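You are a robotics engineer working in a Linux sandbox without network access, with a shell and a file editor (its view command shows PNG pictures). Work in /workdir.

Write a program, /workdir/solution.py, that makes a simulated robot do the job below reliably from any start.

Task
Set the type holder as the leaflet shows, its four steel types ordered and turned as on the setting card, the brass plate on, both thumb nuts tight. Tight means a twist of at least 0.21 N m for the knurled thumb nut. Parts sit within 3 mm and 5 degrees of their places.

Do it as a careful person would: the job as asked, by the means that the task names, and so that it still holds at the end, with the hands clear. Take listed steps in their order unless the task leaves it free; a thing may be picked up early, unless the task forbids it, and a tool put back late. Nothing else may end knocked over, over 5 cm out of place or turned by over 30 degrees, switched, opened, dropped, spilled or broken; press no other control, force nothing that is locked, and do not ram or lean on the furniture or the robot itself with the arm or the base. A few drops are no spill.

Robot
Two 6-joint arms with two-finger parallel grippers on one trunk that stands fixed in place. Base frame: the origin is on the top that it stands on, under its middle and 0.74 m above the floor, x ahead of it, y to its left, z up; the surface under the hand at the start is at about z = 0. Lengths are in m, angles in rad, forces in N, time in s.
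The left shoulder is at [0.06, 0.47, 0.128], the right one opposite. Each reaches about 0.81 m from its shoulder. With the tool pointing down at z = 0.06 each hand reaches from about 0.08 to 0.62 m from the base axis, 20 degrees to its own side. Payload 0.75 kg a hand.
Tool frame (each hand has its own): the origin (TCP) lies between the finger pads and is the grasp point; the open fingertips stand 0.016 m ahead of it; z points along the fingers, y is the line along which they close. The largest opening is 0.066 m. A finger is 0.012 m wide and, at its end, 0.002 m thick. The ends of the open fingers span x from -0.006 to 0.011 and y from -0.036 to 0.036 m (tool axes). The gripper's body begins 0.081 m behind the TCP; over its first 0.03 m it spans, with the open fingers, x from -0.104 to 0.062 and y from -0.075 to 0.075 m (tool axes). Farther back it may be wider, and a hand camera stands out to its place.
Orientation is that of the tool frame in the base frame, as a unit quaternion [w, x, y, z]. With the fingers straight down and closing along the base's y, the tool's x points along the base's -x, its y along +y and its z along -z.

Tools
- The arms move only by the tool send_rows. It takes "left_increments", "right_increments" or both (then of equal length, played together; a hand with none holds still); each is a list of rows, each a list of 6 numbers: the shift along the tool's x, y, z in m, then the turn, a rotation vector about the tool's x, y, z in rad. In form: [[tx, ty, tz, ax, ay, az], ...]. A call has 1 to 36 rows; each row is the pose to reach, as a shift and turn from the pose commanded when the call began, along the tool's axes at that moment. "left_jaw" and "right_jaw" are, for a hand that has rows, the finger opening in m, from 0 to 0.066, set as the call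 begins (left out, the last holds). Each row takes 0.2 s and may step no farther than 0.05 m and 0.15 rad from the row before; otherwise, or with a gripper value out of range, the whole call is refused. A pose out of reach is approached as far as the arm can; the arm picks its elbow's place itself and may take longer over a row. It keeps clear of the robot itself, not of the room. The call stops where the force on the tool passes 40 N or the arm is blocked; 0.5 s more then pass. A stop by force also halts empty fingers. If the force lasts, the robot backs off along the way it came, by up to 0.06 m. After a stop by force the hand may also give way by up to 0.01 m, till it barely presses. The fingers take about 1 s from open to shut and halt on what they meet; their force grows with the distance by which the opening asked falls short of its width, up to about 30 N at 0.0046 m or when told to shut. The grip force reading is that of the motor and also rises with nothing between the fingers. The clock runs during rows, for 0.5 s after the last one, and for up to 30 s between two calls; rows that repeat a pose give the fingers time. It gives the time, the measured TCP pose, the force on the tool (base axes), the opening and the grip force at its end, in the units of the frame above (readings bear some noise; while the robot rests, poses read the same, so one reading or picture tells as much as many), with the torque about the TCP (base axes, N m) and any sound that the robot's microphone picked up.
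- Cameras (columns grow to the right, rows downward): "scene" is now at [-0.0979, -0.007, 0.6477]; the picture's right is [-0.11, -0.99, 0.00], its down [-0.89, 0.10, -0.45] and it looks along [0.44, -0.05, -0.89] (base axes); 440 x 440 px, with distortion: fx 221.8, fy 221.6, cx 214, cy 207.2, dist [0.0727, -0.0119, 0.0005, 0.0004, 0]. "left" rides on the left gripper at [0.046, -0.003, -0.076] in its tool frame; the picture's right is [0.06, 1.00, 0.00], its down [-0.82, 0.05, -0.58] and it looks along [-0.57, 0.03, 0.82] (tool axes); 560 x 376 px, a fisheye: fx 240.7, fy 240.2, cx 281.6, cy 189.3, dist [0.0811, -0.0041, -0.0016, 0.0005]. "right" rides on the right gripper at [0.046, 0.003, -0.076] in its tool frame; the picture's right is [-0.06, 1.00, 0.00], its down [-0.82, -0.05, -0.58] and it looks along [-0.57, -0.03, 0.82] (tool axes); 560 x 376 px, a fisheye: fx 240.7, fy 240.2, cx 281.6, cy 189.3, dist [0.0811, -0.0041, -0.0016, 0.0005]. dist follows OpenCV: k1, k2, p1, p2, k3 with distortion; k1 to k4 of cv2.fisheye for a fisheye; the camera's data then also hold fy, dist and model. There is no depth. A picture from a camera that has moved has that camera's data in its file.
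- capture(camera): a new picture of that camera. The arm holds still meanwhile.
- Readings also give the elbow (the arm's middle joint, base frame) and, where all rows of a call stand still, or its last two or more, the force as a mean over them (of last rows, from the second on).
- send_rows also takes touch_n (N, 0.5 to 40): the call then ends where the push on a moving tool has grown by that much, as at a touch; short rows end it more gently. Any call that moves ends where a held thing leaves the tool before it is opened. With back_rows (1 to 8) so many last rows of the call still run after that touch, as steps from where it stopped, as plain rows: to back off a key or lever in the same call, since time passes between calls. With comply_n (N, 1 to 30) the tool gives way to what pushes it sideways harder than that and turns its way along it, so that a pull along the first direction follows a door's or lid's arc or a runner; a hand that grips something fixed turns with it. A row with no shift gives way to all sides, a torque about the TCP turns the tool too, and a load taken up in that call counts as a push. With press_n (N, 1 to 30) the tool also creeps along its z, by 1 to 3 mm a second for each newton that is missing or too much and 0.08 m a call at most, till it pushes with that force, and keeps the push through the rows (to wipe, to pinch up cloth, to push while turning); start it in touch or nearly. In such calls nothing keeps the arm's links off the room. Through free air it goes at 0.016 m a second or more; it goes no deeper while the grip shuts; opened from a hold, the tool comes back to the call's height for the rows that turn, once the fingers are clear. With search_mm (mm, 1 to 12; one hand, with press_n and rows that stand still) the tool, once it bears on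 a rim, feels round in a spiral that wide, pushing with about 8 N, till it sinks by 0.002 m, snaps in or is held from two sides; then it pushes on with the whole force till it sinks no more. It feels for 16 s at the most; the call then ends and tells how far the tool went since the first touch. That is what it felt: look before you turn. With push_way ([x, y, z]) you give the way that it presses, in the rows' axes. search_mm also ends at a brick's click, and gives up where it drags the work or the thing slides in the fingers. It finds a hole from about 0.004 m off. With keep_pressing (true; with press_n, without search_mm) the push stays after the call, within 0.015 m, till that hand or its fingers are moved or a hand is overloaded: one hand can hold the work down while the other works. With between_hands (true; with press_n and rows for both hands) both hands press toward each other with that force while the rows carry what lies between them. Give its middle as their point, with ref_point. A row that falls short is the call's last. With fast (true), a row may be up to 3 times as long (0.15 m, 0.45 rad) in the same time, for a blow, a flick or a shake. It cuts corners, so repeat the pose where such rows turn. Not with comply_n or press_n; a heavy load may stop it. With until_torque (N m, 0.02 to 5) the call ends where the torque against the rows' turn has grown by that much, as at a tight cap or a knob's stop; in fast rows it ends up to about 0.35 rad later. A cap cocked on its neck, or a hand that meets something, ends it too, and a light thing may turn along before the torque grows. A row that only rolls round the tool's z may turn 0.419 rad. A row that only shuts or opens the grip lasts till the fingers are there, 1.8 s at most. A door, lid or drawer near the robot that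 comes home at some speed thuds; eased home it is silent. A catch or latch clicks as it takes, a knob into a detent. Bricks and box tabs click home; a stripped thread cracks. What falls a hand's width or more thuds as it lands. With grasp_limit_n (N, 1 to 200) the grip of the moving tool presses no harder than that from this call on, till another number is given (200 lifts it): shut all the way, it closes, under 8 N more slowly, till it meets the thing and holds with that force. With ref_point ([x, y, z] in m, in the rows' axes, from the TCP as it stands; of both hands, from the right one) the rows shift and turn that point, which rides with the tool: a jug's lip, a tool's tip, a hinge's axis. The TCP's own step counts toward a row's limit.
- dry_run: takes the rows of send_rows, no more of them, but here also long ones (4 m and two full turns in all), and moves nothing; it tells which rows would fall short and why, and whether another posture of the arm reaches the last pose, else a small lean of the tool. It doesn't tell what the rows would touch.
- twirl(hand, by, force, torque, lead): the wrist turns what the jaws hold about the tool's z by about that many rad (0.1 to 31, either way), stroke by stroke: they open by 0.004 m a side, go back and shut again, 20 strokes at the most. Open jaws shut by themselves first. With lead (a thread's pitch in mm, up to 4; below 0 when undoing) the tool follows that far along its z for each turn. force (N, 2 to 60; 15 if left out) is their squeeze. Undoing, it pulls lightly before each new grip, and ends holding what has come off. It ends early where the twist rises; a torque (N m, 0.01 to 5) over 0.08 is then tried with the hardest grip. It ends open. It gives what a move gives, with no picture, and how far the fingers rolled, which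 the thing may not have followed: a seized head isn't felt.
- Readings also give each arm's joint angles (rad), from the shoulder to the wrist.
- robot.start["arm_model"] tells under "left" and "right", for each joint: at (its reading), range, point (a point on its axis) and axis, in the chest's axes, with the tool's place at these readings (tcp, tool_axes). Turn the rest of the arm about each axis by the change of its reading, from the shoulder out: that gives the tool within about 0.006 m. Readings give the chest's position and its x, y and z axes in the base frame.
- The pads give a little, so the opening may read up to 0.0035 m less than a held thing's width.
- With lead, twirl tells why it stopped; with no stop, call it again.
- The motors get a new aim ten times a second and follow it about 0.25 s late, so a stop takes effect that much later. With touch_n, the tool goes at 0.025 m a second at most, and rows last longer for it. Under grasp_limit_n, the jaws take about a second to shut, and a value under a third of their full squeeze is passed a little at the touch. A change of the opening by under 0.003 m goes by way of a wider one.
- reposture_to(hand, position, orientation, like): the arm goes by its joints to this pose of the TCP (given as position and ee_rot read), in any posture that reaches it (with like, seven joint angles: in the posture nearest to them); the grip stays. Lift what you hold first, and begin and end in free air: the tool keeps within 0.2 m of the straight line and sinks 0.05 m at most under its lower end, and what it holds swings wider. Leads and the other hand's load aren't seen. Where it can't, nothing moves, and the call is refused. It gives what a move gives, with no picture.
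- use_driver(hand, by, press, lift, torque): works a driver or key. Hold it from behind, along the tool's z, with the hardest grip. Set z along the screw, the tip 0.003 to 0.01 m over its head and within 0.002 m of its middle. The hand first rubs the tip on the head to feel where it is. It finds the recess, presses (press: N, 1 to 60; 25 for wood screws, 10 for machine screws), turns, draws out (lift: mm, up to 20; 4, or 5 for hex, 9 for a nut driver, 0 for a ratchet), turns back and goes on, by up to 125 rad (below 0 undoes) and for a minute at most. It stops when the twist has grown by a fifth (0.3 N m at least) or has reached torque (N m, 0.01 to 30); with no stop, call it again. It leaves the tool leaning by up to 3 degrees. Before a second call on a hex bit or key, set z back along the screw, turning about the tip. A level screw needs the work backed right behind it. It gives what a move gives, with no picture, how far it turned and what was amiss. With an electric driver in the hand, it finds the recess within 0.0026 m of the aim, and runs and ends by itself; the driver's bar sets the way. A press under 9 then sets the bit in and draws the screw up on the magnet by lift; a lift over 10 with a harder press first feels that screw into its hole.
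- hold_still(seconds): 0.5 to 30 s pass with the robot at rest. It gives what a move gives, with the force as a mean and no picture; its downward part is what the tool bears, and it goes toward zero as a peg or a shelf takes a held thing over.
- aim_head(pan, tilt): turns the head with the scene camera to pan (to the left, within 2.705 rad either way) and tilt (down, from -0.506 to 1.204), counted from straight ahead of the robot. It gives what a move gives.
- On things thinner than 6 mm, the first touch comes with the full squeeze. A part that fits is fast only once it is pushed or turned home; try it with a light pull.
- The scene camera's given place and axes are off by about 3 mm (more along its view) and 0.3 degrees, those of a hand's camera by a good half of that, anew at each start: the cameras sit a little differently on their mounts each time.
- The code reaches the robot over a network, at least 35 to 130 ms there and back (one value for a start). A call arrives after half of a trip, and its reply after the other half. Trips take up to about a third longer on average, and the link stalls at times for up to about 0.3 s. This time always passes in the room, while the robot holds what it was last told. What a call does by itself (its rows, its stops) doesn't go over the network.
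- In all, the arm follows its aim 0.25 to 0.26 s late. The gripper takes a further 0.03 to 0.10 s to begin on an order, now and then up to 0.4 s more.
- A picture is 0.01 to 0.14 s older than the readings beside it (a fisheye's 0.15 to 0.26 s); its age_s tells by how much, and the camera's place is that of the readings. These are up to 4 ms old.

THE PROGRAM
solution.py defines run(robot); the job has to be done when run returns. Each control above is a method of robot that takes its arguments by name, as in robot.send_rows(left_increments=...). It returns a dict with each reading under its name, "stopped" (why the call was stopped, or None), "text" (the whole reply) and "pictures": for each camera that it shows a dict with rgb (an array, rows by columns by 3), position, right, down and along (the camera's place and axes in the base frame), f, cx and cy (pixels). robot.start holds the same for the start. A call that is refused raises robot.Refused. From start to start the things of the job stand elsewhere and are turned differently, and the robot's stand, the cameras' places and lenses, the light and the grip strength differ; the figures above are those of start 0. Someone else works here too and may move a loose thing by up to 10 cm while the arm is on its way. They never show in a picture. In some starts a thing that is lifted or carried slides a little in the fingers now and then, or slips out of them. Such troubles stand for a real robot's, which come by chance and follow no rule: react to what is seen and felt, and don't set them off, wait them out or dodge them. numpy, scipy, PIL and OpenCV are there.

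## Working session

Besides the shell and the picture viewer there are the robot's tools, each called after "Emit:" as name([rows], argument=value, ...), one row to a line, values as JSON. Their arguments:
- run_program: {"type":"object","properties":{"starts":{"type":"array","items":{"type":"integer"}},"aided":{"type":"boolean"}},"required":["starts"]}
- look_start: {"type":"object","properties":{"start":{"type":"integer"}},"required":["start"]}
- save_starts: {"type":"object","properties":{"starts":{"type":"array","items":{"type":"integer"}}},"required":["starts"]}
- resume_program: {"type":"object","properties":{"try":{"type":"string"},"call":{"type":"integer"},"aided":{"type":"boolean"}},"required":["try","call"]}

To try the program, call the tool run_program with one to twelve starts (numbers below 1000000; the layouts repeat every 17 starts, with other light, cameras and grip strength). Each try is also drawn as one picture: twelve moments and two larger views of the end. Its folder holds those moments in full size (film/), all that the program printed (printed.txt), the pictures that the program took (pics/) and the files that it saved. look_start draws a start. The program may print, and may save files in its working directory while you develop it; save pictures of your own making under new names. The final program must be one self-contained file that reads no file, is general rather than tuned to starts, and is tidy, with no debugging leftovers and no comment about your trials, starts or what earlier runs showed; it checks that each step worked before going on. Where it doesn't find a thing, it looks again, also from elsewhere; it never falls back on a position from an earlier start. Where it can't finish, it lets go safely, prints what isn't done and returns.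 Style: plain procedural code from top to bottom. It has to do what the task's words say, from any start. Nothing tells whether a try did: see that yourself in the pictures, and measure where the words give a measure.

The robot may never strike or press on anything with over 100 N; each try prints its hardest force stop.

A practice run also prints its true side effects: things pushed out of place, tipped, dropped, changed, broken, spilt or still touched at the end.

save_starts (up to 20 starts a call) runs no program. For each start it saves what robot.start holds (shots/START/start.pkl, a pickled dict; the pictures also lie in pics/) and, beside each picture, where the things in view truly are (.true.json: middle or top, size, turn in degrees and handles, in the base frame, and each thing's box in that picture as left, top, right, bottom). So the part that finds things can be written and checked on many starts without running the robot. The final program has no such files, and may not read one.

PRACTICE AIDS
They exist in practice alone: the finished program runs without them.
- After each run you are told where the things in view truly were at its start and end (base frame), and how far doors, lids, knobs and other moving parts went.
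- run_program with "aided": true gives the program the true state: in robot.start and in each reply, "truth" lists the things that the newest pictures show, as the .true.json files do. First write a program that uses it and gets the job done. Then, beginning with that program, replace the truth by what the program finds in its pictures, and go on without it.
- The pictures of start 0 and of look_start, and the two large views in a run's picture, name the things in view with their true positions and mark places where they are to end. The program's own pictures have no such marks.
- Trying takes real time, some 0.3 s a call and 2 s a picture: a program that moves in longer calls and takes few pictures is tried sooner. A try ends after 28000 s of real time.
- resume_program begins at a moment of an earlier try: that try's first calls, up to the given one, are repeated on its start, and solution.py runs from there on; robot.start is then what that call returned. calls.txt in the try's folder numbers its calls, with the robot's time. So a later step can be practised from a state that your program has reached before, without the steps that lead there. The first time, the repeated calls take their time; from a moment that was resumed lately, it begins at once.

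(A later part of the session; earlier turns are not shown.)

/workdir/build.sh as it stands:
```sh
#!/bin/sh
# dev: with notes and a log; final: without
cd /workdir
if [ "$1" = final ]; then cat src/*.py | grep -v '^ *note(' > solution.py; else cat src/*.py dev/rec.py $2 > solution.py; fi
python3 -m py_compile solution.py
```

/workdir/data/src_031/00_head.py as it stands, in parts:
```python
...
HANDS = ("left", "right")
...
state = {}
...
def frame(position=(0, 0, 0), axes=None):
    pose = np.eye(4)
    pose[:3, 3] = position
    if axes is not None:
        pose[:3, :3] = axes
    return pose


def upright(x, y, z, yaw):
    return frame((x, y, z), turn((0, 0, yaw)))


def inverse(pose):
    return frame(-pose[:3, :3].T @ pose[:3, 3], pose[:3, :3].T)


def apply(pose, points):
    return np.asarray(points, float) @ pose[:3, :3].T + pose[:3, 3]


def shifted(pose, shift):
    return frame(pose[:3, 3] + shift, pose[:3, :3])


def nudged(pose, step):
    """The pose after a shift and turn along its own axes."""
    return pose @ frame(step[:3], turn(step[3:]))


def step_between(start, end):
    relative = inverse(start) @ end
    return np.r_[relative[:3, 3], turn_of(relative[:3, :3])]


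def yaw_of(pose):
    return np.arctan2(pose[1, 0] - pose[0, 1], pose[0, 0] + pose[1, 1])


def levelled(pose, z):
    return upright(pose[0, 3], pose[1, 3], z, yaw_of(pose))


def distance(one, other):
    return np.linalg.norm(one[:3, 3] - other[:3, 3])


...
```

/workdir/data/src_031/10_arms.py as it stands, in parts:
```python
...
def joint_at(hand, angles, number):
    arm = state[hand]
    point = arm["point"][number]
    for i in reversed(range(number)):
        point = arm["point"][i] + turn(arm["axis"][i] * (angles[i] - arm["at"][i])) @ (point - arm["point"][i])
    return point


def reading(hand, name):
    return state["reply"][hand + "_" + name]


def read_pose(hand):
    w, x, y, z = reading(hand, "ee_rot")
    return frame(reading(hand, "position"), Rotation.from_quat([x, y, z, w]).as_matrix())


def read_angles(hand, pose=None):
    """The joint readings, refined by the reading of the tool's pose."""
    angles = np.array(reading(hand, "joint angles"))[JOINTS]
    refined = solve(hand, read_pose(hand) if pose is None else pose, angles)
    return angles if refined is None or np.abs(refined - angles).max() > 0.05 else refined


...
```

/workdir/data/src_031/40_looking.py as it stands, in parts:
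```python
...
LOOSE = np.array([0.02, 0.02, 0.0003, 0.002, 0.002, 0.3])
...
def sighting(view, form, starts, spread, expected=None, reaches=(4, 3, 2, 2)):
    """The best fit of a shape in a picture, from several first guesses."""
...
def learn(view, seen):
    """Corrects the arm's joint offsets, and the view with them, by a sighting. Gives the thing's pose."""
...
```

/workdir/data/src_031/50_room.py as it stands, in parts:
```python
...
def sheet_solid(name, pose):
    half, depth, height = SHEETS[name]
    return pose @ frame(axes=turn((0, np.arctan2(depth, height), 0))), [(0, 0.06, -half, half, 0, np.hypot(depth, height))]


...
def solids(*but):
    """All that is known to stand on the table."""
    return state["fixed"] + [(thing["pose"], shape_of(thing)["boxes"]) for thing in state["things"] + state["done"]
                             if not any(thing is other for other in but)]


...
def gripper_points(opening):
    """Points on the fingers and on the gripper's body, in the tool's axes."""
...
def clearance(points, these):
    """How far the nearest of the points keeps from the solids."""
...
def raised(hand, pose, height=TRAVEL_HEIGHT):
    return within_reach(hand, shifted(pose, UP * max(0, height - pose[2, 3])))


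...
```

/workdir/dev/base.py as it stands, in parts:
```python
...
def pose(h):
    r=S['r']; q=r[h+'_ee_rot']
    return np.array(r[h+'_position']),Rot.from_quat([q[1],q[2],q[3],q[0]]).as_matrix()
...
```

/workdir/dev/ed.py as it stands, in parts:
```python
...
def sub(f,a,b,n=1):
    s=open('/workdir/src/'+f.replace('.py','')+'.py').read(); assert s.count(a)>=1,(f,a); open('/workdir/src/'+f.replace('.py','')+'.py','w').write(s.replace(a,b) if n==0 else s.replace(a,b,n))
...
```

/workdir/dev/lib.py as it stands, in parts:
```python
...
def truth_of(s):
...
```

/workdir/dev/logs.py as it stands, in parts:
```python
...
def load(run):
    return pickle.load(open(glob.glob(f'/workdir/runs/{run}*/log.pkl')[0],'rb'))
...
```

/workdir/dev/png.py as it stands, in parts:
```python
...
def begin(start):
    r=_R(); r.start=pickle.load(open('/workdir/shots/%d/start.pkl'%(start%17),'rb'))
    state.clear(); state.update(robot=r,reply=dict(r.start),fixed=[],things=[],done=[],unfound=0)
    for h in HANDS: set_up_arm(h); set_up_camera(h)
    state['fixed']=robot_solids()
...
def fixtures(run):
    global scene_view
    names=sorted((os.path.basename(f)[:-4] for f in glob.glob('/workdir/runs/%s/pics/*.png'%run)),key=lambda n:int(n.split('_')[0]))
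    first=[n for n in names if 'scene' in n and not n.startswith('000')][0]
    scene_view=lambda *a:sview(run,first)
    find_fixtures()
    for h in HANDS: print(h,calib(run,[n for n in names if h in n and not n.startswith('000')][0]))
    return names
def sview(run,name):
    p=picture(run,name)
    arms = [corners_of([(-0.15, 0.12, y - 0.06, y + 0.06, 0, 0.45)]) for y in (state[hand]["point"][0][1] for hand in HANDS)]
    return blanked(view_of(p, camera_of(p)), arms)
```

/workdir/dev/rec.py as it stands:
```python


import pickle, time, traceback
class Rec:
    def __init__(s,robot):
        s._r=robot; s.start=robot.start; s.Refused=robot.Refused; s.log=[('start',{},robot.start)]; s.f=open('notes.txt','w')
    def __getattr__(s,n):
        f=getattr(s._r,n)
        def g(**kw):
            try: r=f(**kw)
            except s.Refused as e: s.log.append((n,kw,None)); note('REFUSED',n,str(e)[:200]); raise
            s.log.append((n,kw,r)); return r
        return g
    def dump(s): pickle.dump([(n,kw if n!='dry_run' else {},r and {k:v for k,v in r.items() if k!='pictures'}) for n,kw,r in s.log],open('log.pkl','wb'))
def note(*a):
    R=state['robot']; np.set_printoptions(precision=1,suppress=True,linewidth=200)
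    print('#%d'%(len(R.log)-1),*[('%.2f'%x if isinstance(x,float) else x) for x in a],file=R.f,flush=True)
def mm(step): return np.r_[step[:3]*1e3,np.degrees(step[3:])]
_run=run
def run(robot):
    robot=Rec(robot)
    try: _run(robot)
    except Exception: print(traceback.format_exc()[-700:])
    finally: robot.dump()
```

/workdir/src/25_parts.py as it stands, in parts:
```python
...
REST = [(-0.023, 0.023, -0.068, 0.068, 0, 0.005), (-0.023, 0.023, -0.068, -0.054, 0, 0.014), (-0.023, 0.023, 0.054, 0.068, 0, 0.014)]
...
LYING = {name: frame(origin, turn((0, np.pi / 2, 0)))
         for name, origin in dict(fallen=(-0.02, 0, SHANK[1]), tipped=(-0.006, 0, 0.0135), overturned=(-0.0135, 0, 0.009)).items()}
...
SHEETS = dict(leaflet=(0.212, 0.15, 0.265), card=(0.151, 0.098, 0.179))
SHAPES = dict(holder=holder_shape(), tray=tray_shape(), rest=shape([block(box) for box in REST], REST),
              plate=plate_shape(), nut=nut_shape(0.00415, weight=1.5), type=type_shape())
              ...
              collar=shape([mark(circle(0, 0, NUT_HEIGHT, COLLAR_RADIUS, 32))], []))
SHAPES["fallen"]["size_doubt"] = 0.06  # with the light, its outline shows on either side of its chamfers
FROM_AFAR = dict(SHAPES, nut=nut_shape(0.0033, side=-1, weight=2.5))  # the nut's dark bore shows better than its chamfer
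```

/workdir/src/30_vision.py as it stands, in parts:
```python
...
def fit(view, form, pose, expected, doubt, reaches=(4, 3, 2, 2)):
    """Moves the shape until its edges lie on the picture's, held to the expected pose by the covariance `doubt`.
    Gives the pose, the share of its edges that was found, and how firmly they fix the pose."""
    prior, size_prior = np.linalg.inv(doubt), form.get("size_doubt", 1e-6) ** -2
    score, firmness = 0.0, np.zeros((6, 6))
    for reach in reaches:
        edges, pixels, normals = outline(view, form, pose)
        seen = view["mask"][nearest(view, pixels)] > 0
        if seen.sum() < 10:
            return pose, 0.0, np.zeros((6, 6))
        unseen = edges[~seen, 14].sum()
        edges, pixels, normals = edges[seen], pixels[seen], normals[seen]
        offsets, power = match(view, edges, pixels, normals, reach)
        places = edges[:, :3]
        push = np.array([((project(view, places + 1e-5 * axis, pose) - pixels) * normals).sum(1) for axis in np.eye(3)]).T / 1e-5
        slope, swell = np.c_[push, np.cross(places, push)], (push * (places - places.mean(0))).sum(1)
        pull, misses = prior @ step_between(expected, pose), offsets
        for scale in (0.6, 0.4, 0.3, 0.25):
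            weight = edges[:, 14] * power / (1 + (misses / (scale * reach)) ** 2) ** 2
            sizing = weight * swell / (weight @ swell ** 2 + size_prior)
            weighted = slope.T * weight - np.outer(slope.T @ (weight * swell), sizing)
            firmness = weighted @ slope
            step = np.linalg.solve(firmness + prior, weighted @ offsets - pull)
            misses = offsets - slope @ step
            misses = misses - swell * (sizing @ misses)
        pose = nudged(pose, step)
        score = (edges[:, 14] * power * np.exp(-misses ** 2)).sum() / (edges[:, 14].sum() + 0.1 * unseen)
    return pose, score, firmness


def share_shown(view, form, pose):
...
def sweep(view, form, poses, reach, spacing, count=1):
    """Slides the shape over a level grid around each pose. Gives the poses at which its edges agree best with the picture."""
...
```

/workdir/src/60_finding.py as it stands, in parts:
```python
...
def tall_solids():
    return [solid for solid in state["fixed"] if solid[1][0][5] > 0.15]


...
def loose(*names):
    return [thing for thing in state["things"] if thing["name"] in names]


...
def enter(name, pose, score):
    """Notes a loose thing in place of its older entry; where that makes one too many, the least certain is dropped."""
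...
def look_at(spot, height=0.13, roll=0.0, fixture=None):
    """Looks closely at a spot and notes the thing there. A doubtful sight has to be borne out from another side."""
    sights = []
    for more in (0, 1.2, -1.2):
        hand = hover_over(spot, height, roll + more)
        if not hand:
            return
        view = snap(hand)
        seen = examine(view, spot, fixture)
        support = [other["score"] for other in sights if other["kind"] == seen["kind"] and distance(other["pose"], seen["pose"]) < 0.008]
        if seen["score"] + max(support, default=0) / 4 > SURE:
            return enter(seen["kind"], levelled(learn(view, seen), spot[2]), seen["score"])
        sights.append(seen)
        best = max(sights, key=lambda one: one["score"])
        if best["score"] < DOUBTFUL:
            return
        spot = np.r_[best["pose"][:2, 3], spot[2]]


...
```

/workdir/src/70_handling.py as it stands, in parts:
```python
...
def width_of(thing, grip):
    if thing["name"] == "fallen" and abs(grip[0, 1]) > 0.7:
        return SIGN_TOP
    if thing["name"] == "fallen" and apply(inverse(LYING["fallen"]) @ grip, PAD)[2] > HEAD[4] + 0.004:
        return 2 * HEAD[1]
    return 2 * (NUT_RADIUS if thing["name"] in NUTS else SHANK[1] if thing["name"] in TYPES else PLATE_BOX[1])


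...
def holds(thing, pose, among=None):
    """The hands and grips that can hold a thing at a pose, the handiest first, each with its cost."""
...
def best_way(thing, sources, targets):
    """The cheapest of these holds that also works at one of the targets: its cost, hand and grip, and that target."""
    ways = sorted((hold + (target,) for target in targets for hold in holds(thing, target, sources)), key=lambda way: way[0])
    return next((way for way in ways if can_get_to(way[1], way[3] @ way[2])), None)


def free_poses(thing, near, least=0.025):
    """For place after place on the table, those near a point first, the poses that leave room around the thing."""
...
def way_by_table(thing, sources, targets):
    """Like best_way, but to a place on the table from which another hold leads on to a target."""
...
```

```bash
cd /workdir; cp data/src_031/30_vision.py src/30_vision.py; python3 - <<'EOF'
exec(open('/workdir/dev/ed.py').read())
sub('30_vision','''    prior = np.linalg.inv(doubt)
''','''    ray = np.r_[apply(inverse(expected), view["camera"][:3, 3]), 0, 0, 0] * form.get("size_doubt", 0)
    prior = np.linalg.inv(doubt + np.outer(ray, ray))
''')
sub('30_vision','''    return pose, score, firmness

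''','''    pose = nudged(pose, -ray * (ray @ prior @ step_between(expected, pose)))
    return pose, score, firmness - np.outer(firmness @ ray, firmness @ ray) / (1 + ray @ firmness @ ray)

''')
sub('30_vision','''    Gives the pose, the share of its edges that was found, and how firmly they fix the pose."""''','''    Gives the pose, the share of its edges that was found, and how firmly they fix the pose.
    A shape whose seeming size is in doubt tells little about its distance."""''')
sub('25_parts','''SHAPES["fallen"]["size_doubt"] = 0.06  # with the light, its outline shows on either side of its chamfers
''','')
s=open('src/25_parts.py').read().rstrip('\n')
open('src/25_parts.py','w').write(s+'\nSHAPES["fallen"] = dict(SHAPES["fallen"], size_doubt=0.06)  # with the light, its outline shows on either side of its chamfers\n\n\n')
sub('60_finding','''            return enter(seen["kind"], levelled(learn(view, seen), spot[2]), seen["score"])''','''            pose = seen["pose"] if seen["kind"] == "fallen" else learn(view, seen)
            return enter(seen["kind"], levelled(pose, spot[2]), seen["score"])''')
EOF
tail -5 src/25_parts.py; python3 /tmp/z2.py
cat > /tmp/plan.py <<'EOF'
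exec(open('/workdir/dev/png.py').read())
import io,contextlib
rng=np.random.default_rng(int(sys.argv[1])); res=[]
for n in range(int(sys.argv[1]),17,2):
    run=[os.path.basename(d) for d in sorted(glob.glob('/workdir/runs/02[13]_start*')+glob.glob('/workdir/runs/019_start*')) if int(d.split('start')[1])%17==n][-1]
    begin(n)
    with contextlib.redirect_stdout(io.StringIO()): fixtures(run)
    state['tried']=[]; T=truth_of(n)
    for h in HANDS: state[h]['offset']*=0
    can_get_to=lambda hand,pose,spare=0.006: raised(hand,pose) is not None
    for k in range(8):
        i=rng.integers(4); base=loose('plate')
        state['things']=base+[dict(name='K',pose=p) for j,p in enumerate(T['types']) if j!=i and rng.random()<0.6]+[dict(name='nut',pose=p) for p in T['nuts']]
        while True:
            s=rng.uniform(0,0.85)*(rng.random()<0.5); at=(1-s)*T['types'][i][:3,3]+s*state['holder'][:3,3]+rng.uniform(-.04,.04,3)*(1,1,0)
            thing=dict(name='fallen',pose=upright(*at,rng.uniform(-np.pi,np.pi)))
            if clearance(apply(thing['pose'],SHAPES['fallen']['edges'][:,:3]),solids())>0.001: break
        state['things'].append(thing); t=time.time()
        places = islice(free_poses(thing, np.array([0.2, 0.25 * np.sign(thing["pose"][1, 3])]), 0.038), 0, 24, 2)
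        targets=[pose @ inverse(LYING['fallen']) for poses in places for pose in poses]
        sources=[h for h in holds(thing,thing['pose']) if can_get_to(h[1],thing['pose']@h[2])][:24]
        way=best_way(thing,sources,targets); relay=None if way or not sources else way_by_table(thing,sources,targets)
        w=way or relay
        print(n,(at*1e3).round()[:2],'%.1f'%yaw_of(thing['pose']),len(sources),'direct' if way else 'relay' if relay else 'NOGRIP' if not sources else 'NONE',w and ('%.2f'%w[0],w[1],'%.2f'%np.arccos(-w[2][2,2]),'%.1f'%w[2][2,0],round(width_of(thing,w[2])*1e3)),'%.0fs'%(time.time()-t),flush=True)
EOF
(timeout 550 python3 /tmp/plan.py 0 > /tmp/p0.txt 2>&1 &  timeout 550 python3 /tmp/plan.py 1 > /tmp/p1.txt 2>&1; wait); cat /tmp/p0.txt /tmp/p1.txt | grep -o "direct\|relay\|NOGRIP\|NONE\|Error" | sort | uniq -c; grep -h "NO" /tmp/p?.txt; head -24 /tmp/p0.txt
```

```text
              collar=shape([mark(circle(0, 0, NUT_HEIGHT, COLLAR_RADIUS, 32))], []))
FROM_AFAR = dict(SHAPES, nut=nut_shape(0.0033, side=-1, weight=2.5))  # the nut's dark bore shows better than its chamfer
SHAPES["fallen"] = dict(SHAPES["fallen"], size_doubt=0.06)  # with the light, its outline shows on either side of its chamfers


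left 0.7629143589612881
right 0.6593736130735278
182_right | 0.33 | z  -1.7 score 0.66 judged 0.61 | z  -0.2 score 0.67 judged 0.61
240_right | 0.32 | z  -2.9 score 0.60 judged 0.52 | z  -0.9 score 0.69 judged 0.52
288_right | 0.92 | z  -3.9 score 0.48 judged 0.47 | z  -1.2 score 0.48 judged 0.47
397_right | 0.32 | z  -9.4 score 0.62 judged 0.60 | z  -2.3 score 0.67 judged 0.60
465_left | 0.32 | z  -5.3 score 0.73 judged 0.68 | z  -2.8 score 0.71 judged 0.68
left 0.8226927920684951
right 0.8278694121799123
182_right | 0.00 | z   2.3 score 0.64 judged 0.54 | z   0.5 score 0.64 judged 0.54
225_left | 0.92 | z   2.2 score 0.75 judged 0.74 | z   0.9 score 0.75 judged 0.74
254_right | 0.92 | z   0.5 score 0.68 judged 0.62 | z  -0.8 score 0.69 judged 0.62
346_left | 0.33 | z  -1.8 score 0.56 judged 0.45 | z   0.3 score 0.59 judged 0.45
383_left | 0.65 | z  -2.6 score 0.59 judged 0.63 | z  -0.4 score 0.58 judged 0.63
406_left | 0.92 | z   0.5 score 0.78 judged 0.74 | z   0.2 score 0.78 judged 0.74
429_left | 0.65 | z  -2.4 score 0.59 judged 0.61 | z  -0.7 score 0.58 judged 0.61
459_left | 0.33 | z   0.1 score 0.63 judged 0.64 | z   0.1 score 0.63 judged 0.64
482_left | 0.92 | z   0.5 score 0.78 judged 0.76 | z   0.4 score 0.78 judged 0.76
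504_left | 0.65 | z  -2.9 score 0.53 judged 0.58 | z  -0.1 score 0.54 judged 0.58
539_left | 0.00 | z  -1.2 score 0.56 judged 0.57 | z  -1.4 score 0.56 judged 0.57
576_left | 0.65 | z  -8.9 score 0.59 judged 0.55 | z  -2.8 score 0.59 judged 0.55
601_left | 0.92 | z  -0.2 score 0.72 judged 0.71 | z  -1.1 score 0.73 judged 0.71
633_right | 0.00 | z  -0.2 score 0.76 judged 0.68 | z   0.6 score 0.76 judged 0.68
670_left | 0.92 | z   1.1 score 0.61 judged 0.60 | z   0.7 score 0.61 judged 0.60
700_right | 0.92 | z   1.9 score 0.66 judged 0.64 | z   1.3 score 0.66 judged 0.64
      2 Error
      2 direct
Traceback (most recent call last):
  File "/tmp/plan.py", line 7, in <module>
    with contextlib.redirect_stdout(io.StringIO()): fixtures(run)
                                                    ~~~~~~~~^^^^^
  File "<string>", line 25, in fixtures
IndexError: list index out of range
```

```bash
cd /workdir; cat /tmp/p1.txt | tail -12; for d in runs/019_* runs/021_* runs/023_*; do echo -n "$(basename $d):$(ls $d/pics 2>/dev/null | wc -l) "; done
```

```text
Traceback (most recent call last):
  File "/tmp/plan.py", line 7, in <module>
    with contextlib.redirect_stdout(io.StringIO()): fixtures(run)
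                                                    ~~~~~~~~^^^^^
  File "<string>", line 25, in fixtures
IndexError: list index out of range
019_start34:0 019_start37:0 019_start45:0 019_start48:0 019_start49:0 019_start50:0 019_start56:0 019_start57:0 019_start58:0 019_start59:0 019_start63:0 019_start64:0 021_start100:0 021_start101:0 021_start102:0 021_start103:0 021_start104:0 021_start105:0 021_start106:0 021_start107:0 021_start108:0 021_start109:0 021_start110:0 021_start57:0 023_start111:0 023_start112:0 023_start113:0 023_start114:0 023_start115:0 023_start116:0 023_start117:0 023_start118:0 023_start119:0 023_start120:0 023_start121:0 023_start122:0 
```

```bash
cd /workdir; cat > /tmp/t.py <<'EOF'
exec(open('/workdir/dev/png.py').read())
for run,n in (('033_start0',0),('033_start3',3),('033_start5',5),('031_start4',4),('031_start1',1)):
    begin(n); fixtures(run); print(n,(state['tray'][:3,3]-state['holder'][:3,3])*1e3,state['holder'][:3,3]*1e3,truth_of(n)['holder'][:3,3]*1e3, state['card'][:3,3]*1e3,truth_of(n)['card'][:3,3]*1e3,yaw_of(state['card']),yaw_of(truth_of(n)['card']),state['leaflet'][:3,3]*1e3,truth_of(n)['leaflet'][:3,3]*1e3)
EOF
python3 /tmp/t.py | grep -v "^left\|^right"
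```

```text
0 [  1.1563 251.1841   0.    ] [249.0885 -29.3782   0.    ] [250. -30.   0.] [460.4174 180.8281   0.    ] [522. 199.   0.] 0.29060274674029596 0.2967059728390361 [ 420.466  -230.4098    0.    ] [ 511. -220.    0.]
3 [  2.6193 254.1268   0.    ] [199.2497  69.2309   0.    ] [200.  70.   0.] [435.4559 381.4791   0.    ] [491. 354.   0.] -0.33803575659794005 -0.33161255787892263 [ 370.3058 -139.1128    0.    ] [ 460. -129.    0.]
5 [  0.0188 250.5554   0.    ] [101.6032 -22.4935   0.    ] [100. -30.   0.] [286.6778 143.7472   0.    ] [351. 145.   0.] 0.14404910900284829 0.13962634015954636 [ 298.063  -324.0366    0.    ] [ 387. -341.    0.]
4 [  0.494  252.0084   0.    ] [302.6803  73.8772   0.    ] [300.  70.   0.] [512.9034 337.5566   0.    ] [571. 345.   0.] 0.23264532390382486 0.22689280275926282 [ 488.4782 -174.7035    0.    ] [ 573. -188.    0.]
1 [  2.4931 253.6145   0.    ] [253.2034 -27.9083   0.    ] [250. -30.   0.] [408.7013 137.9756   0.    ] [468. 126.   0.] -0.12246687196041865 -0.12217304763960307 [ 456.4733 -286.4081    0.    ] [ 539. -273.    0.]
```

```bash
cd /workdir; cat >> dev/png.py <<'EOF'
def layout(n):
    begin(n); T=truth_of(n); state.update(holder=T['holder'],tray=shifted(T['holder'],(0,0.25,0)),rest=levelled(T['plate'],0),tried=[])
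    state['card'],state['leaflet']=T['card']@frame((-0.062,0,0)),T['leaflet']@frame((-0.088,0,0))
    state['fixed']+=[sheet_solid(k,state[k]) for k in SHEETS]+[(state['holder'],SHAPES['holder']['boxes']),(state['tray'],SHAPES['tray']['boxes']),(state['rest'],REST)]
    state['things']=[dict(name='plate',pose=T['plate'])]
    return T
EOF
python3 - <<'EOF'
s=open('/tmp/plan.py').read()
a=s.index("    run=["); b=s.index("    can_get_to=")
open('/tmp/plan.py','w').write(s[:a]+"    T=layout(n)\n"+s[b:])
EOF
(timeout 560 python3 /tmp/plan.py 0 > /tmp/p0.txt 2>&1 &  timeout 560 python3 /tmp/plan.py 1 > /tmp/p1.txt 2>&1; wait); cat /tmp/p0.txt /tmp/p1.txt | grep -o "direct\|relay\|NOGRIP\|NONE\|Error" | sort | uniq -c; grep -h "NO" /tmp/p?.txt; head -24 /tmp/p0.txt
```

```text
      1 NOGRIP
    100 direct
     35 relay
10 [197.  99.] 1.4 0 NOGRIP None 1s
0 [185.  23.] 2.7 24 direct ('0.33', 'right', '0.65', '0.6', 18) 2s
0 [115. 117.] -1.3 24 direct ('0.21', 'left', '0.65', '0.6', 18) 2s
0 [117. 302.] 1.2 17 relay ('0.41', 'left', '0.33', '0.3', 18) 8s
0 [128. 247.] 2.4 23 direct ('0.69', 'left', '0.65', '0.6', 18) 2s
0 [157. -54.] -2.8 24 direct ('0.16', 'left', '0.65', '0.6', 18) 1s
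0 [137.  26.] 2.7 24 direct ('0.67', 'right', '0.32', '0.3', 13) 1s
0 [131. 243.] 2.4 23 direct ('0.67', 'left', '0.65', '0.6', 18) 2s
0 [159. -28.] -0.5 24 direct ('0.60', 'left', '0.32', '0.3', 13) 1s
2 [376. 131.] 2.6 12 direct ('0.86', 'left', '0.32', '0.3', 13) 1s
2 [244. 545.] -0.7 23 direct ('0.19', 'left', '0.65', '0.6', 18) 3s
2 [351. 179.] -1.0 14 relay ('0.22', 'left', '0.00', '0.0', 18) 11s
2 [361. 196.] 1.6 23 direct ('0.28', 'left', '0.65', '0.6', 18) 3s
2 [177. 193.] 0.5 15 relay ('0.33', 'left', '0.32', '0.3', 18) 12s
2 [280. 477.] 3.0 14 relay ('0.54', 'left', '0.00', '-0.0', 18) 12s
2 [ 93. 260.] -0.0 19 direct ('0.48', 'left', '0.92', '-0.8', 18) 2s
2 [ 52. 215.] -0.2 20 direct ('0.47', 'left', '0.92', '-0.8', 18) 2s
4 [195.  61.] 3.1 24 direct ('0.39', 'left', '0.92', '-0.8', 18) 2s
4 [151. 208.] -2.7 21 direct ('0.24', 'left', '0.65', '0.6', 18) 3s
4 [205.  60.] -0.9 24 direct ('0.56', 'right', '0.32', '0.3', 13) 1s
4 [217. 181.] 1.3 21 direct ('0.29', 'left', '0.65', '0.6', 18) 2s
4 [408. 445.] -0.1 9 relay ('0.30', 'left', '0.00', '0.0', 18) 8s
4 [111. 187.] -0.1 22 direct ('0.47', 'left', '0.92', '-0.8', 18) 2s
4 [401. 373.] -2.9 20 direct ('0.50', 'left', '0.65', '0.6', 18) 2s
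4 [448. 413.] -0.7 9 relay ('0.34', 'left', '0.00', '-0.0', 18) 6s
```

```bash
cd /workdir; ./build.sh dev dev/x_fell.py
```

```text
(no output)
```

Emit:
run_program(starts=[0,3,5])

```text
start 0: the program ran to its end; ended at 680 s after 748 calls; force stops 0; side effects: none; picture: runs/034_start0/film.png
truly, at the start (base frame, m): steel type middle [0.134, -0.033, 0.021], turned -50.0 degrees; steel type middle [0.126, 0.262, 0.021], turned 37.0 degrees; steel type middle [0.141, 0.088, 0.021], turned 11.0 degrees; steel type middle [0.176, 0.005, 0.021], turned 179.0 degrees; brass retaining plate middle [0.213, -0.29, 0.017], turned -90.0 degrees; knurled thumb nut middle [0.302, -0.286, 0.008], turned 73.0 degrees; knurled thumb nut middle [0.333, -0.058, 0.008], turned -88.0 degrees; setting card middle [0.522, 0.199, 0.089], turned -73.0 degrees; type holder leaflet middle [0.511, -0.22, 0.133], turned -85.0 degrees
truly, at the end (base frame, m): steel type middle [0.361, -0.244, 0.021], turned -1.0 degrees; steel type middle [0.176, 0.118, 0.021], turned 84.0 degrees; steel type middle [0.09, -0.146, 0.021], turned 180.0 degrees; steel type middle [0.089, -0.267, 0.021], turned -90.0 degrees; brass retaining plate middle [0.213, -0.29, 0.017], turned -90.0 degrees; knurled thumb nut middle [0.302, -0.286, 0.008], turned 73.0 degrees; knurled thumb nut middle [0.333, -0.058, 0.008], turned -88.0 degrees; type holder leaflet middle [0.511, -0.22, 0.133], turned -85.0 degrees
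Trouble: something lies where the fallen is to be put down.

start 3: the program ran to its end; ended at 710 s after 726 calls; force stops 0; side effects: none; picture: runs/034_start3/film.png
truly, at the start (base frame, m): steel type middle [0.339, 0.423, 0.021], turned -147.0 degrees; steel type middle [0.127, 0.008, 0.021], turned -97.0 degrees; steel type middle [0.345, 0.314, 0.021], turned 132.0 degrees; steel type middle [0.299, 0.225, 0.021], turned -5.0 degrees; brass retaining plate middle [0.163, -0.19, 0.017], turned -90.0 degrees; knurled thumb nut middle [0.37, 0.128, 0.008], turned -130.0 degrees; knurled thumb nut middle [0.085, -0.233, 0.008], turned 109.0 degrees; setting card middle [0.491, 0.354, 0.089], turned -109.0 degrees; type holder leaflet middle [0.46, -0.129, 0.133], turned -86.0 degrees
truly, at the end (base frame, m): steel type middle [0.326, 0.213, 0.021], turned -1.0 degrees; steel type middle [0.086, 0.06, 0.021], turned 134.0 degrees; steel type middle [0.361, 0.364, 0.021], turned 179.0 degrees; steel type middle [0.083, 0.236, 0.021], turned -91.0 degrees; brass retaining plate middle [0.163, -0.19, 0.017], turned -90.0 degrees; knurled thumb nut middle [0.37, 0.128, 0.008], turned -130.0 degrees; knurled thumb nut middle [0.085, -0.233, 0.008], turned 109.0 degrees; setting card middle [0.494, 0.353, 0.089], turned -109.0 degrees
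Trouble: the fallen is not where it was.

start 5: the program ran to its end; ended at 1310 s after 1281 calls; force stops 0; side effects: none; picture: runs/034_start5/film.png
truly, at the start (base frame, m): steel type middle [0.224, -0.028, 0.021], turned 68.0 degrees; steel type middle [0.191, -0.11, 0.021], turned 168.0 degrees; steel type middle [0.228, -0.091, 0.021], turned -114.0 degrees; steel type middle [0.219, 0.087, 0.021], turned -123.0 degrees; brass retaining plate middle [0.063, -0.29, 0.017], turned -90.0 degrees; knurled thumb nut middle [-0.059, -0.275, 0.008], turned 164.0 degrees; knurled thumb nut middle [0.162, -0.368, 0.008], turned 128.0 degrees; type holder leaflet middle [0.387, -0.341, 0.133], turned -97.0 degrees; setting card middle [0.351, 0.145, 0.089], turned -82.0 degrees
truly, at the end (base frame, m): steel type middle [0.2, 0.211, 0.021], turned 126.0 degrees; steel type middle [0.261, -0.063, 0.021], turned -93.0 degrees; steel type middle [0.205, -0.153, 0.021], turned -135.0 degrees; steel type middle [0.213, 0.358, 0.021], turned -136.0 degrees; brass retaining plate middle [0.063, -0.29, 0.017], turned -90.0 degrees; knurled thumb nut middle [-0.059, -0.275, 0.008], turned 164.0 degrees; knurled thumb nut middle [0.162, -0.368, 0.008], turned 128.0 degrees; type holder leaflet middle [0.387, -0.341, 0.133], turned -97.0 degrees; setting card middle [0.367, 0.146, 0.089], turned -85.0 degrees
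Trouble: the K has slipped out of the fingers.
Trouble: the fallen is not where it was.
Trouble: the fallen has slipped out of the fingers.
Trouble: the 4 has slipped out of the fingers.
Trouble: the right arm was stopped on its way (stopped in row 3 (right hand): the held thing left the tool; the commanded pose is now the measured one).
```

```bash
cd /workdir; for s in 0 3 5; do echo == $s; grep "take fallen\|TROUBLE\|STOOD\|FELLED\|put down\|close in.* [12][0-9]\.[0-9]\]$" runs/034_start$s/notes.txt | cut -c1-130 | head -75; done
```

```text
== 0
#77 FELLED K [136.6 -48.6   0. ]
#88 STOOD K True
#124 FELLED 4 [181.4 110.6   0. ]
#134 STOOD 4 True
#182 FELLED 3 [150.2  82.1   0. ]
#232 take fallen right relay 0.36 lean 0.00 [157.3  34.7   0. ] [ 150. -120.    0.] 18.00
#251 put down [ 1.   0.2  0.3  0.  -0.4 -0.2]
#294 take fallen right direct 0.28 lean 0.65 [ 149.  -120.2    0. ] [150. 279.  20.] 18.00
#316 put down [ 9.7 -1.3 -4.7 -0.3 -1.4  0.1]
#316 TROUBLE something lies where the fallen is to be put down
#328 put down [-2.  -0.4  3.2 -0.5  0.9  0.1]
#370 take fallen right direct 0.42 lean 0.92 [ 150.6 -116.2    0. ] [  90. -159.   20.] 18.00
#389 put down [ 2.8  1.7  2.9 -0.1 -0.  -0.2]
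#396 STOOD 3 True
#433 FELLED 7 [175.4 -10.3   0. ]
#469 take fallen left relay 0.88 lean 0.33 [129.1 -12.4   0. ] [90. 90.  0.] 18.00
#477 close in [-1.5  0.5 -2.3 -0.  -0.3  0.2] 2.62 [1.0, 2.4, 12.0]
#492 put down [-0.4 -1.8  0.7 -0.4 -0.   0.1]
#522 take fallen right direct 0.34 lean 0.92 [88.4 89.   0. ] [  90. -279.   20.] 18.00
#543 put down [ 2.3  0.5  0.4  0.1 -0.1 -0. ]
#550 STOOD 7 True
#588 FELLED K [131.3 -61.3   0. ]
#626 take fallen left relay 0.56 lean 0.00 [ 93.3 -61.6  -0. ] [120. -30.   0.] 18.00
#646 put down [-1.   0.6  1.3 -0.   0.3  0.3]
#673 take fallen right direct 0.20 lean 0.65 [119.4 -31.    0. ] [ 360. -231.   20.] 18.00
#694 put down [ 2.4 -2.7 -0.7 -0.3 -0.3  0.1]
#701 STOOD K True
#736 FELLED 4 [178.2 115.8   0. ]
#746 STOOD 4 True
== 3
#75 FELLED K [282.5 320.3   0. ]
#85 STOOD K True
#123 FELLED 4 [116.6  17.4   0. ]
#151 take fallen left relay 0.41 lean 0.33 [94.8 14.5 -0. ] [300.  90.   0.] 18.00
#171 put down [-0.3  1.1 -1.6  0.5 -0.2  0.3]
#201 take fallen left direct 0.25 lean 0.65 [301.1  90.3   0. ] [ 99. 180.  20.] 18.00
#205 TROUBLE the fallen is not where it was
#233 take fallen left direct 0.80 lean 0.32 [316.3 159.7   0. ] [ 99. 180.  20.] 12.60
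#251 put down [ 2.5  1.6 -0.5  0.2 -0.1 -0.3]
#258 STOOD 4 True
#294 FELLED 3 [354.4 329.6   0. ]
#321 take fallen left relay 0.35 lean 0.33 [375.9 326.    0. ] [300.  90.   0.] 18.00
#340 put down [ 1.2  2.3  0.8  0.3 -0.6  0.1]
#370 take fallen left direct 0.24 lean 0.65 [302.3  88.8   0. ] [360. 351.  20.] 18.00
#391 put down [ 3.9  0.1 -1.9  0.  -1.2  0.1]
#398 STOOD 3 True
#433 FELLED 7 [288.1 208.2   0. ]
#464 take fallen left direct 0.64 lean 0.65 [278.6 232.    0. ] [ 99. 240.  20.] 18.00
#483 put down [ 2.8 -0.6  0.2  0.1 -0.2 -0.4]
#490 STOOD 7 True
#527 FELLED K [281.8 332.9   0. ]
#557 take fallen left direct 0.99 lean 0.32 [301.6 350.9   0. ] [330. 201.  20.] 12.60
#576 put down [ 3.3  0.6 -1.   0.1 -1.   0.3]
#583 STOOD K True
#616 FELLED 4 [ 87.3 168.1   0. ]
#646 take fallen right relay 0.25 lean 0.32 [ 55.1 136.4  -0. ] [300.  90.   0.] 18.00
#666 put down [-1.7  0.5 -0.1  0.4  0.1  0.2]
#696 take fallen left direct 0.20 lean 0.65 [300.5  91.7   0. ] [96.4 53.6 20. ] 18.00
#717 put down [ 1.2 -0.4 -0.5 -0.3  0.  -0.2]
#724 STOOD 4 True
== 5
#76 TROUBLE the K has slipped out of the fingers
#113 take fallen right direct 0.78 lean 0.32 [198.6 -22.8  -0. ] [ 246.4 -306.4   20. ] 12.60
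#117 TROUBLE the fallen is not where it was
#158 take fallen left relay 0.33 lean 0.00 [260.8 -21.9   0. ] [210. 180.   0.] 18.00
#175 TROUBLE the fallen has slipped out of the fingers
#203 take fallen left relay 0.34 lean 0.33 [256.6 141.7   0. ] [210.  30.   0.] 18.00
#222 put down [ 1.2 -1.9  1.  -0.4 -0.5 -0.3]
#252 take fallen right direct 0.15 lean 0.65 [209.5  27.8   0. ] [216.4 216.4  20. ] 18.00
#272 put down [ 3.7  2.1 -1.5  0.5 -0.8 -0.1]
#313 FELLED K [186.6 231.5   0. ]
#344 take fallen left relay 0.34 lean 0.33 [218.3 252.6   0. ] [210.  30.   0.] 18.00
#362 put down [ 2.4 -2.7  2.4 -0.3 -0.3 -0.3]
#392 take fallen right direct 0.15 lean 0.65 [209.8  26.4   0. ] [216.4 216.4  20. ] 18.00
#411 put down [ 2.9  0.8 -2.  -0.  -0.6 -0. ]
#420 STOOD K True
#448 TROUBLE the 4 has slipped out of the fingers
#494 FELLED 4 [191.1 -91.5   0. ]
#533 take fallen right relay 0.36 lean 0.00 [171.4 -87.5   0. ] [ 210. -180.    0.] 18.00
#552 put down [ 0.7  0.   1.4 -0.1  0.1 -0.2]
#582 take fallen right direct 0.26 lean 0.65 [ 210.  -179.3    0. ] [ 246.4 -246.4   20. ] 18.00
#600 put down [ 1.2 -1.1  0.3 -0.3 -0.1  0.4]
#607 STOOD 4 True
#638 TROUBLE the right arm was stopped on its way (stopped in row 3 (right hand): the held thing left the tool; the commanded pose
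#673 take fallen right direct 0.52 lean 0.65 [161.5 -96.   -0. ] [ 249. -180.   20.] 18.00
#693 put down [-0.7 -0.8 -2.8 -0.6 12.1 -0.4]
#734 FELLED 3 [ 248.  -191.9    0. ]
#862 take fallen right relay 0.50 lean 0.33 [ 248.7 -215.8    0. ] [210.  30.   0.] 18.00
#881 put down [-0.3  0.7  1.5  0.3 -0.1 -0.2]
#911 take fallen left direct 0.25 lean 0.65 [210.3  30.6   0. ] [ 203.6 -156.4   20. ] 18.00
#933 put down [ 4.9  1.4 -1.8 -0.   4.9 -0.1]
#943 STOOD 3 True
#977 FELLED 7 [193.5  84.3   0. ]
#1015 take fallen right relay 0.66 lean 0.33 [193.1 104.3   0. ] [210. -30.   0.] 18.00
#1035 put down [ 3.5  0.7 -0.4  0.3 -0.8 -0.3]
#1065 take fallen left direct 0.63 lean 0.65 [212.  -27.1   0. ] [203.6 353.6  20. ] 12.60
#1087 put down [-0.8 -1.6 -3.3 -0.1 -0.8  0.1]
#1094 STOOD 7 True
#1126 FELLED K [195.9 211.7   0. ]
#1136 STOOD K True
#1170 FELLED 4 [ 224.8 -196.2    0. ]
#1200 take fallen right relay 0.35 lean 0.00 [ 255.2 -199.5   -0. ] [210.  60.   0.] 18.00
#1220 put down [-0.1 -0.4 -1.9  0.1 -0.2 -0. ]
#1250 take fallen left direct 0.14 lean 0.65 [209.6  60.1   0. ] [279. -60.  20.] 18.00
#1270 put down [ 4.8 -1.6 -0.7  0.1 -0.9  0.4]
#1279 STOOD 4 True
```

```bash
cd /workdir; cat > /tmp/card.py <<'EOF'
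exec(open('/workdir/dev/png.py').read())
run=sys.argv[1]; n=int(run.split('start')[1]); layout(n)
L=pickle.load(open('/workdir/runs/%s/log.pkl'%run,'rb'))
tall=tall_solids()[1:]
for i,(name,kw,r) in enumerate(L):
    if name!='send_rows' or r is None: continue
    state['reply']=r; h='left' if 'left_increments' in kw else 'right'
    q=read_angles(h); P=read_pose(h); g=apply(P,gripper_points(round(reading(h,'grip_width'),3)))
    e,w=joint_at(h,q,2),joint_at(h,q,4)
    for k,t in zip(SHEETS,tall):
        a=clearance(g,[t]); b=clearance(np.linspace(e,w,12),[t])
        if a<0.012 or b<0.045: print(i,h,k,'gripper %.0f forearm axis %.0f'%(a*1e3,b*1e3),(P[:3,3]*1e3).round(),'wrist',(w*1e3).round(),'F',np.round(reading(h,'wrist_force')))
EOF
python3 /tmp/card.py 034_start5; echo; python3 /tmp/card.py 034_start3; echo;  python3 /tmp/card.py 034_start0; python3 - <<'EOF'
import pickle,numpy as np
s=pickle.load(open('/workdir/shots/0/start.pkl','rb'))
for k,v in s['arm_model']['left'].items(): print(k,np.round(np.array(v),3).tolist())
EOF
```

```text
at [0.973, 0.783, 0.0, 0.314, 0.001, 2.069, 0.965]
range [[-3.054, 3.054], [-1.815, 1.222], [0.0, 0.0], [0.035, 3.107], [-3.054, 3.054], [-1.833, 2.199], [-3.054, 3.054]]
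point [[0.06, 0.47, -0.048], [0.06, 0.47, 0.0], [0.06, 0.47, 0.0], [0.203, 0.26, 0.171], [0.303, 0.113, 0.262], [0.353, 0.04, 0.308], [0.352, 0.042, 0.203]]
axis [[0.0, 0.0, -1.0], [0.827, 0.563, 0.0], [0.0, 0.0, 0.0], [0.827, 0.563, 0.0], [-0.501, 0.736, -0.456], [0.827, 0.562, -0.001], [0.014, -0.02, 1.0]]Traceback (most recent call last):
    return bound(*args, **kwds)
numpy._core._exceptions._UFuncOutputCastingError: Cannot cast ufunc 'multiply' output from dtype('float64') to dtype('bool') with casting rule 'same_kind'

During handling of the above exception, another exception occurred:

Traceback (most recent call last):
  File "<stdin>", line 3, in <module>
numpy._core._exceptions._UFuncOutputCastingError: Cannot cast ufunc 'multiply' output from dtype('float64') to dtype('bool') with casting rule 'same_kind'
```

View /workdir/runs/034_start5/film.png

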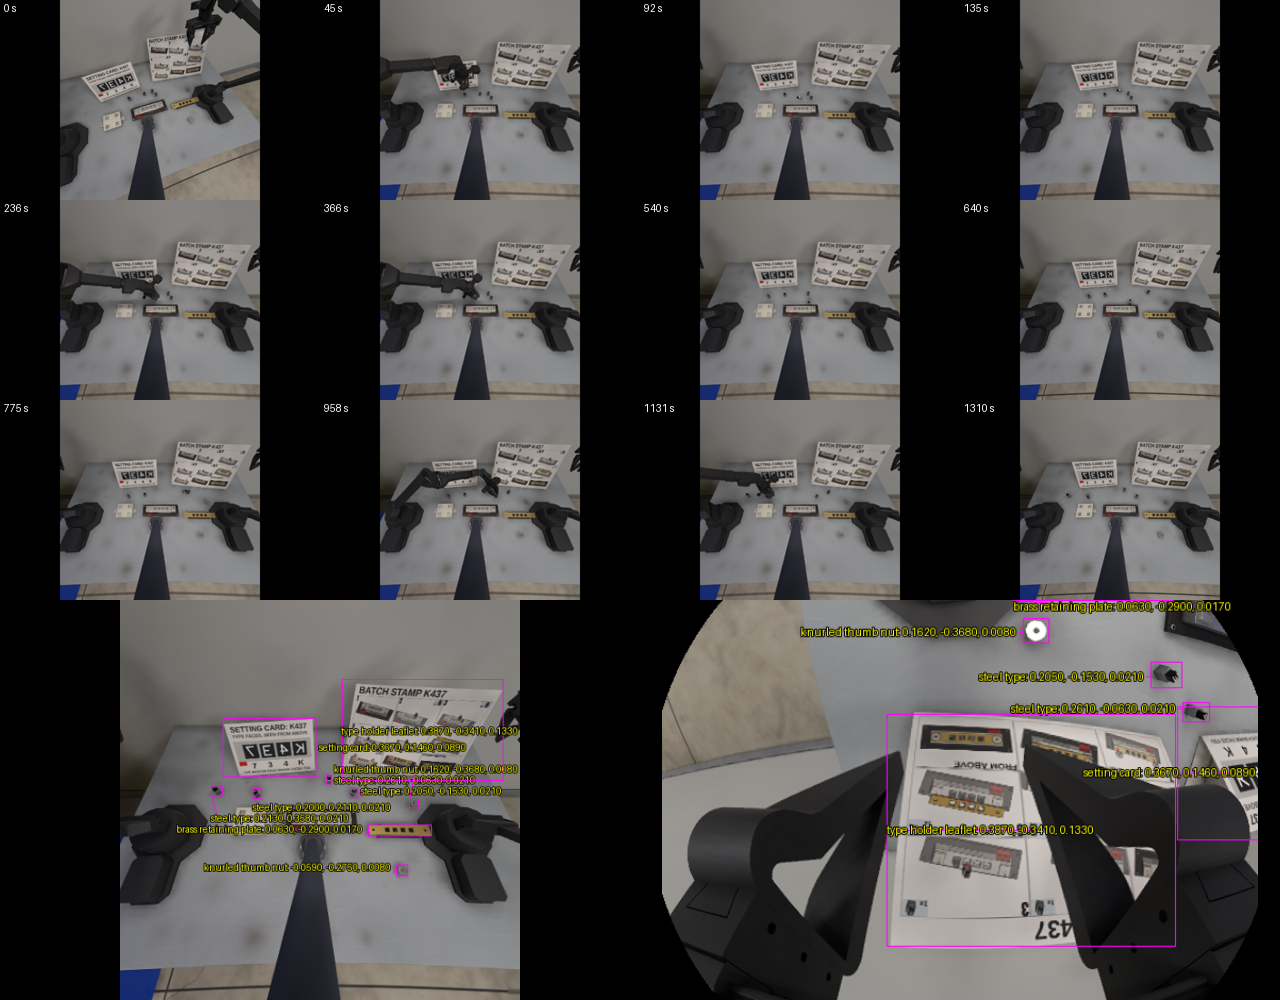

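```bash
cd /workdir; sed -i 's/if a<0.012 or b<0.045/if k=="card" and (a<0.03 or b<0.06)/' /tmp/card.py; python3 /tmp/card.py 034_start3 | head -20; echo;  python3 /tmp/card.py 034_start5 | awk '{print $1,$2,$5,$8,$9,$10,$11,$12}' | tr '\n' ';' ; cat > /tmp/c2.py <<'EOF'
exec(open('/workdir/dev/png.py').read())
run='034_start5'; begin(5); names=fixtures(run); P=state['card']
caps=[int(l.split()[0]) for l in open('/workdir/runs/%s/calls.txt'%run) if 'capture' in l]; files=[x for x in names if not x.startswith('000')]
for c,f in zip(caps,files):
    if 'scene' in f:
        v=sview(run,f); s=sighting(v,SHAPES['card'],sweep(v,SHAPES['card'],[P],0.03,0.003),LOOSE); print(c,(s['pose'][:2,3]*1e3).round(),'%.1f'%np.degrees(yaw_of(s['pose'])),end=' | ')
EOF
python3 /tmp/c2.py
```

```text
280 left card gripper 18 forearm axis 135 [350. 318.  32.] wrist [392. 353. 224.] F [2. 0. 2.]
281 left card gripper 18 forearm axis 135 [350. 318.  32.] wrist [392. 353. 224.] F [1. 0. 2.]
283 left card gripper 19 forearm axis 137 [350. 319.  34.] wrist [391. 353. 227.] F [ 5. -2. -2.]
284 left card gripper 19 forearm axis 136 [348. 319.  31.] wrist [391. 353. 224.] F [-0. -1.  0.]
285 left card gripper 19 forearm axis 136 [348. 319.  30.] wrist [390. 354. 222.] F [1. 1. 3.]
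293 left card gripper 12 forearm axis 94 [374. 340.  49.] wrist [452. 375. 229.] F [1. 0. 2.]
294 left card gripper 12 forearm axis 95 [374. 340.  49.] wrist [451. 376. 229.] F [ 0. -1.  1.]
330 left card gripper 28 forearm axis 191 [379. 327.  26.] wrist [315. 344. 214.] F [-4.  1.  0.]
331 left card gripper 28 forearm axis 191 [379. 326.  26.] wrist [316. 344. 214.] F [-4.  1.  0.]
563 left card gripper 28 forearm axis 152 [319. 365.  19.] wrist [376. 392. 209.] F [-0.  0.  2.]
564 left card gripper 27 forearm axis 152 [319. 365.  19.] wrist [376. 392. 209.] F [0. 0. 3.]
566 left card gripper 27 forearm axis 152 [319. 365.  18.] wrist [376. 392. 208.] F [2. 0. 6.]
574 left card gripper 25 forearm axis 149 [322. 219.  48.] wrist [331. 407. 115.] F [ 1. -0.  2.]
575 left card gripper 22 forearm axis 146 [323. 219.  43.] wrist [331. 407. 109.] F [-1. -1.  5.]
576 left card gripper 21 forearm axis 145 [323. 219.  43.] wrist [331. 408. 107.] F [-3.  0. 14.]
577 left card gripper 20 forearm axis 144 [322. 221.  35.] wrist [330. 408. 104.] F [ 0. -1.  1.]

164 left 27 159 [255. -35. 25.] wrist;165 left 25 156 [255. -33. 20.] wrist;166 left 24 156 [256. -33. 20.] wrist;168 left 26 158 [256. -37. 22.] wrist;169 left 26 158 [256. -37. 23.] wrist;209 left 26 190 [252. 128. 27.] wrist;210 left 26 190 [252. 128. 26.] wrist;212 left 25 189 [252. 126. 25.] wrist;213 left 28 189 [252. 125. 25.] wrist;261 right 29 117 [210. 19. 16.] wrist;262 right 28 117 [210. 19. 16.] wrist;302 left 26 162 [205. 199. 31.] wrist;303 left 25 161 [205. 199. 30.] wrist;305 left 25 161 [204. 200. 30.] wrist;312 left 19 78 [206. 216. 45.] wrist;313 left 19 78 [206. 217. 45.] wrist;398 right 30 121 [208. 20. 16.] wrist;399 right 30 121 [208. 19. 15.] wrist;917 left 17 109 [226. 6. 17.] wrist;918 left 16 108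 [225. 8. 15.] wrist;919 left 16 108 [225. 8. 15.] wrist;921 left 15 109 [225. 9. 15.] wrist;922 left 16 112 [225. 8. 15.] wrist;923 left 21 118 [220. 6. 15.] wrist;924 left 29 122 [219. 12. 30.] wrist;931 left 30 74 [ 209. -150. 31.];932 left 28 73 [ 209. -151. 31.];933 left 26 69 [ 209. -151. 30.];934 left 22 65 [ 210. -148. 20.];935 left 30 76 [ 209. -143. 37.];1070 left 28 91 [228. -15. 52.] wrist;1071 left 15 78 [228. -15. 24.] wrist;1072 left 15 78 [228. -14. 24.] wrist;1074 left 14 86 [227. -14. 22.] wrist;1075 left 14 86 [226. -14. 22.] wrist;left 0.7556205160068292
right 0.6588376298297282
7 [287. 144.] 8.2 | 82 [287. 144.] 8.2 | 122 [287. 144.] 8.2 | 181 [302. 149.] 5.1 | 320 [302. 149.] 5.1 | 455 [302. 149.] 5.1 | 501 [302. 149.] 5.1 | 642 [302. 149.] 5.1 | 740 [302. 149.] 5.1 | 983 [302. 149.] 5.1 | 1132 [302. 149.] 5.1 | 1177 [302. 149.] 5.1 | 
```

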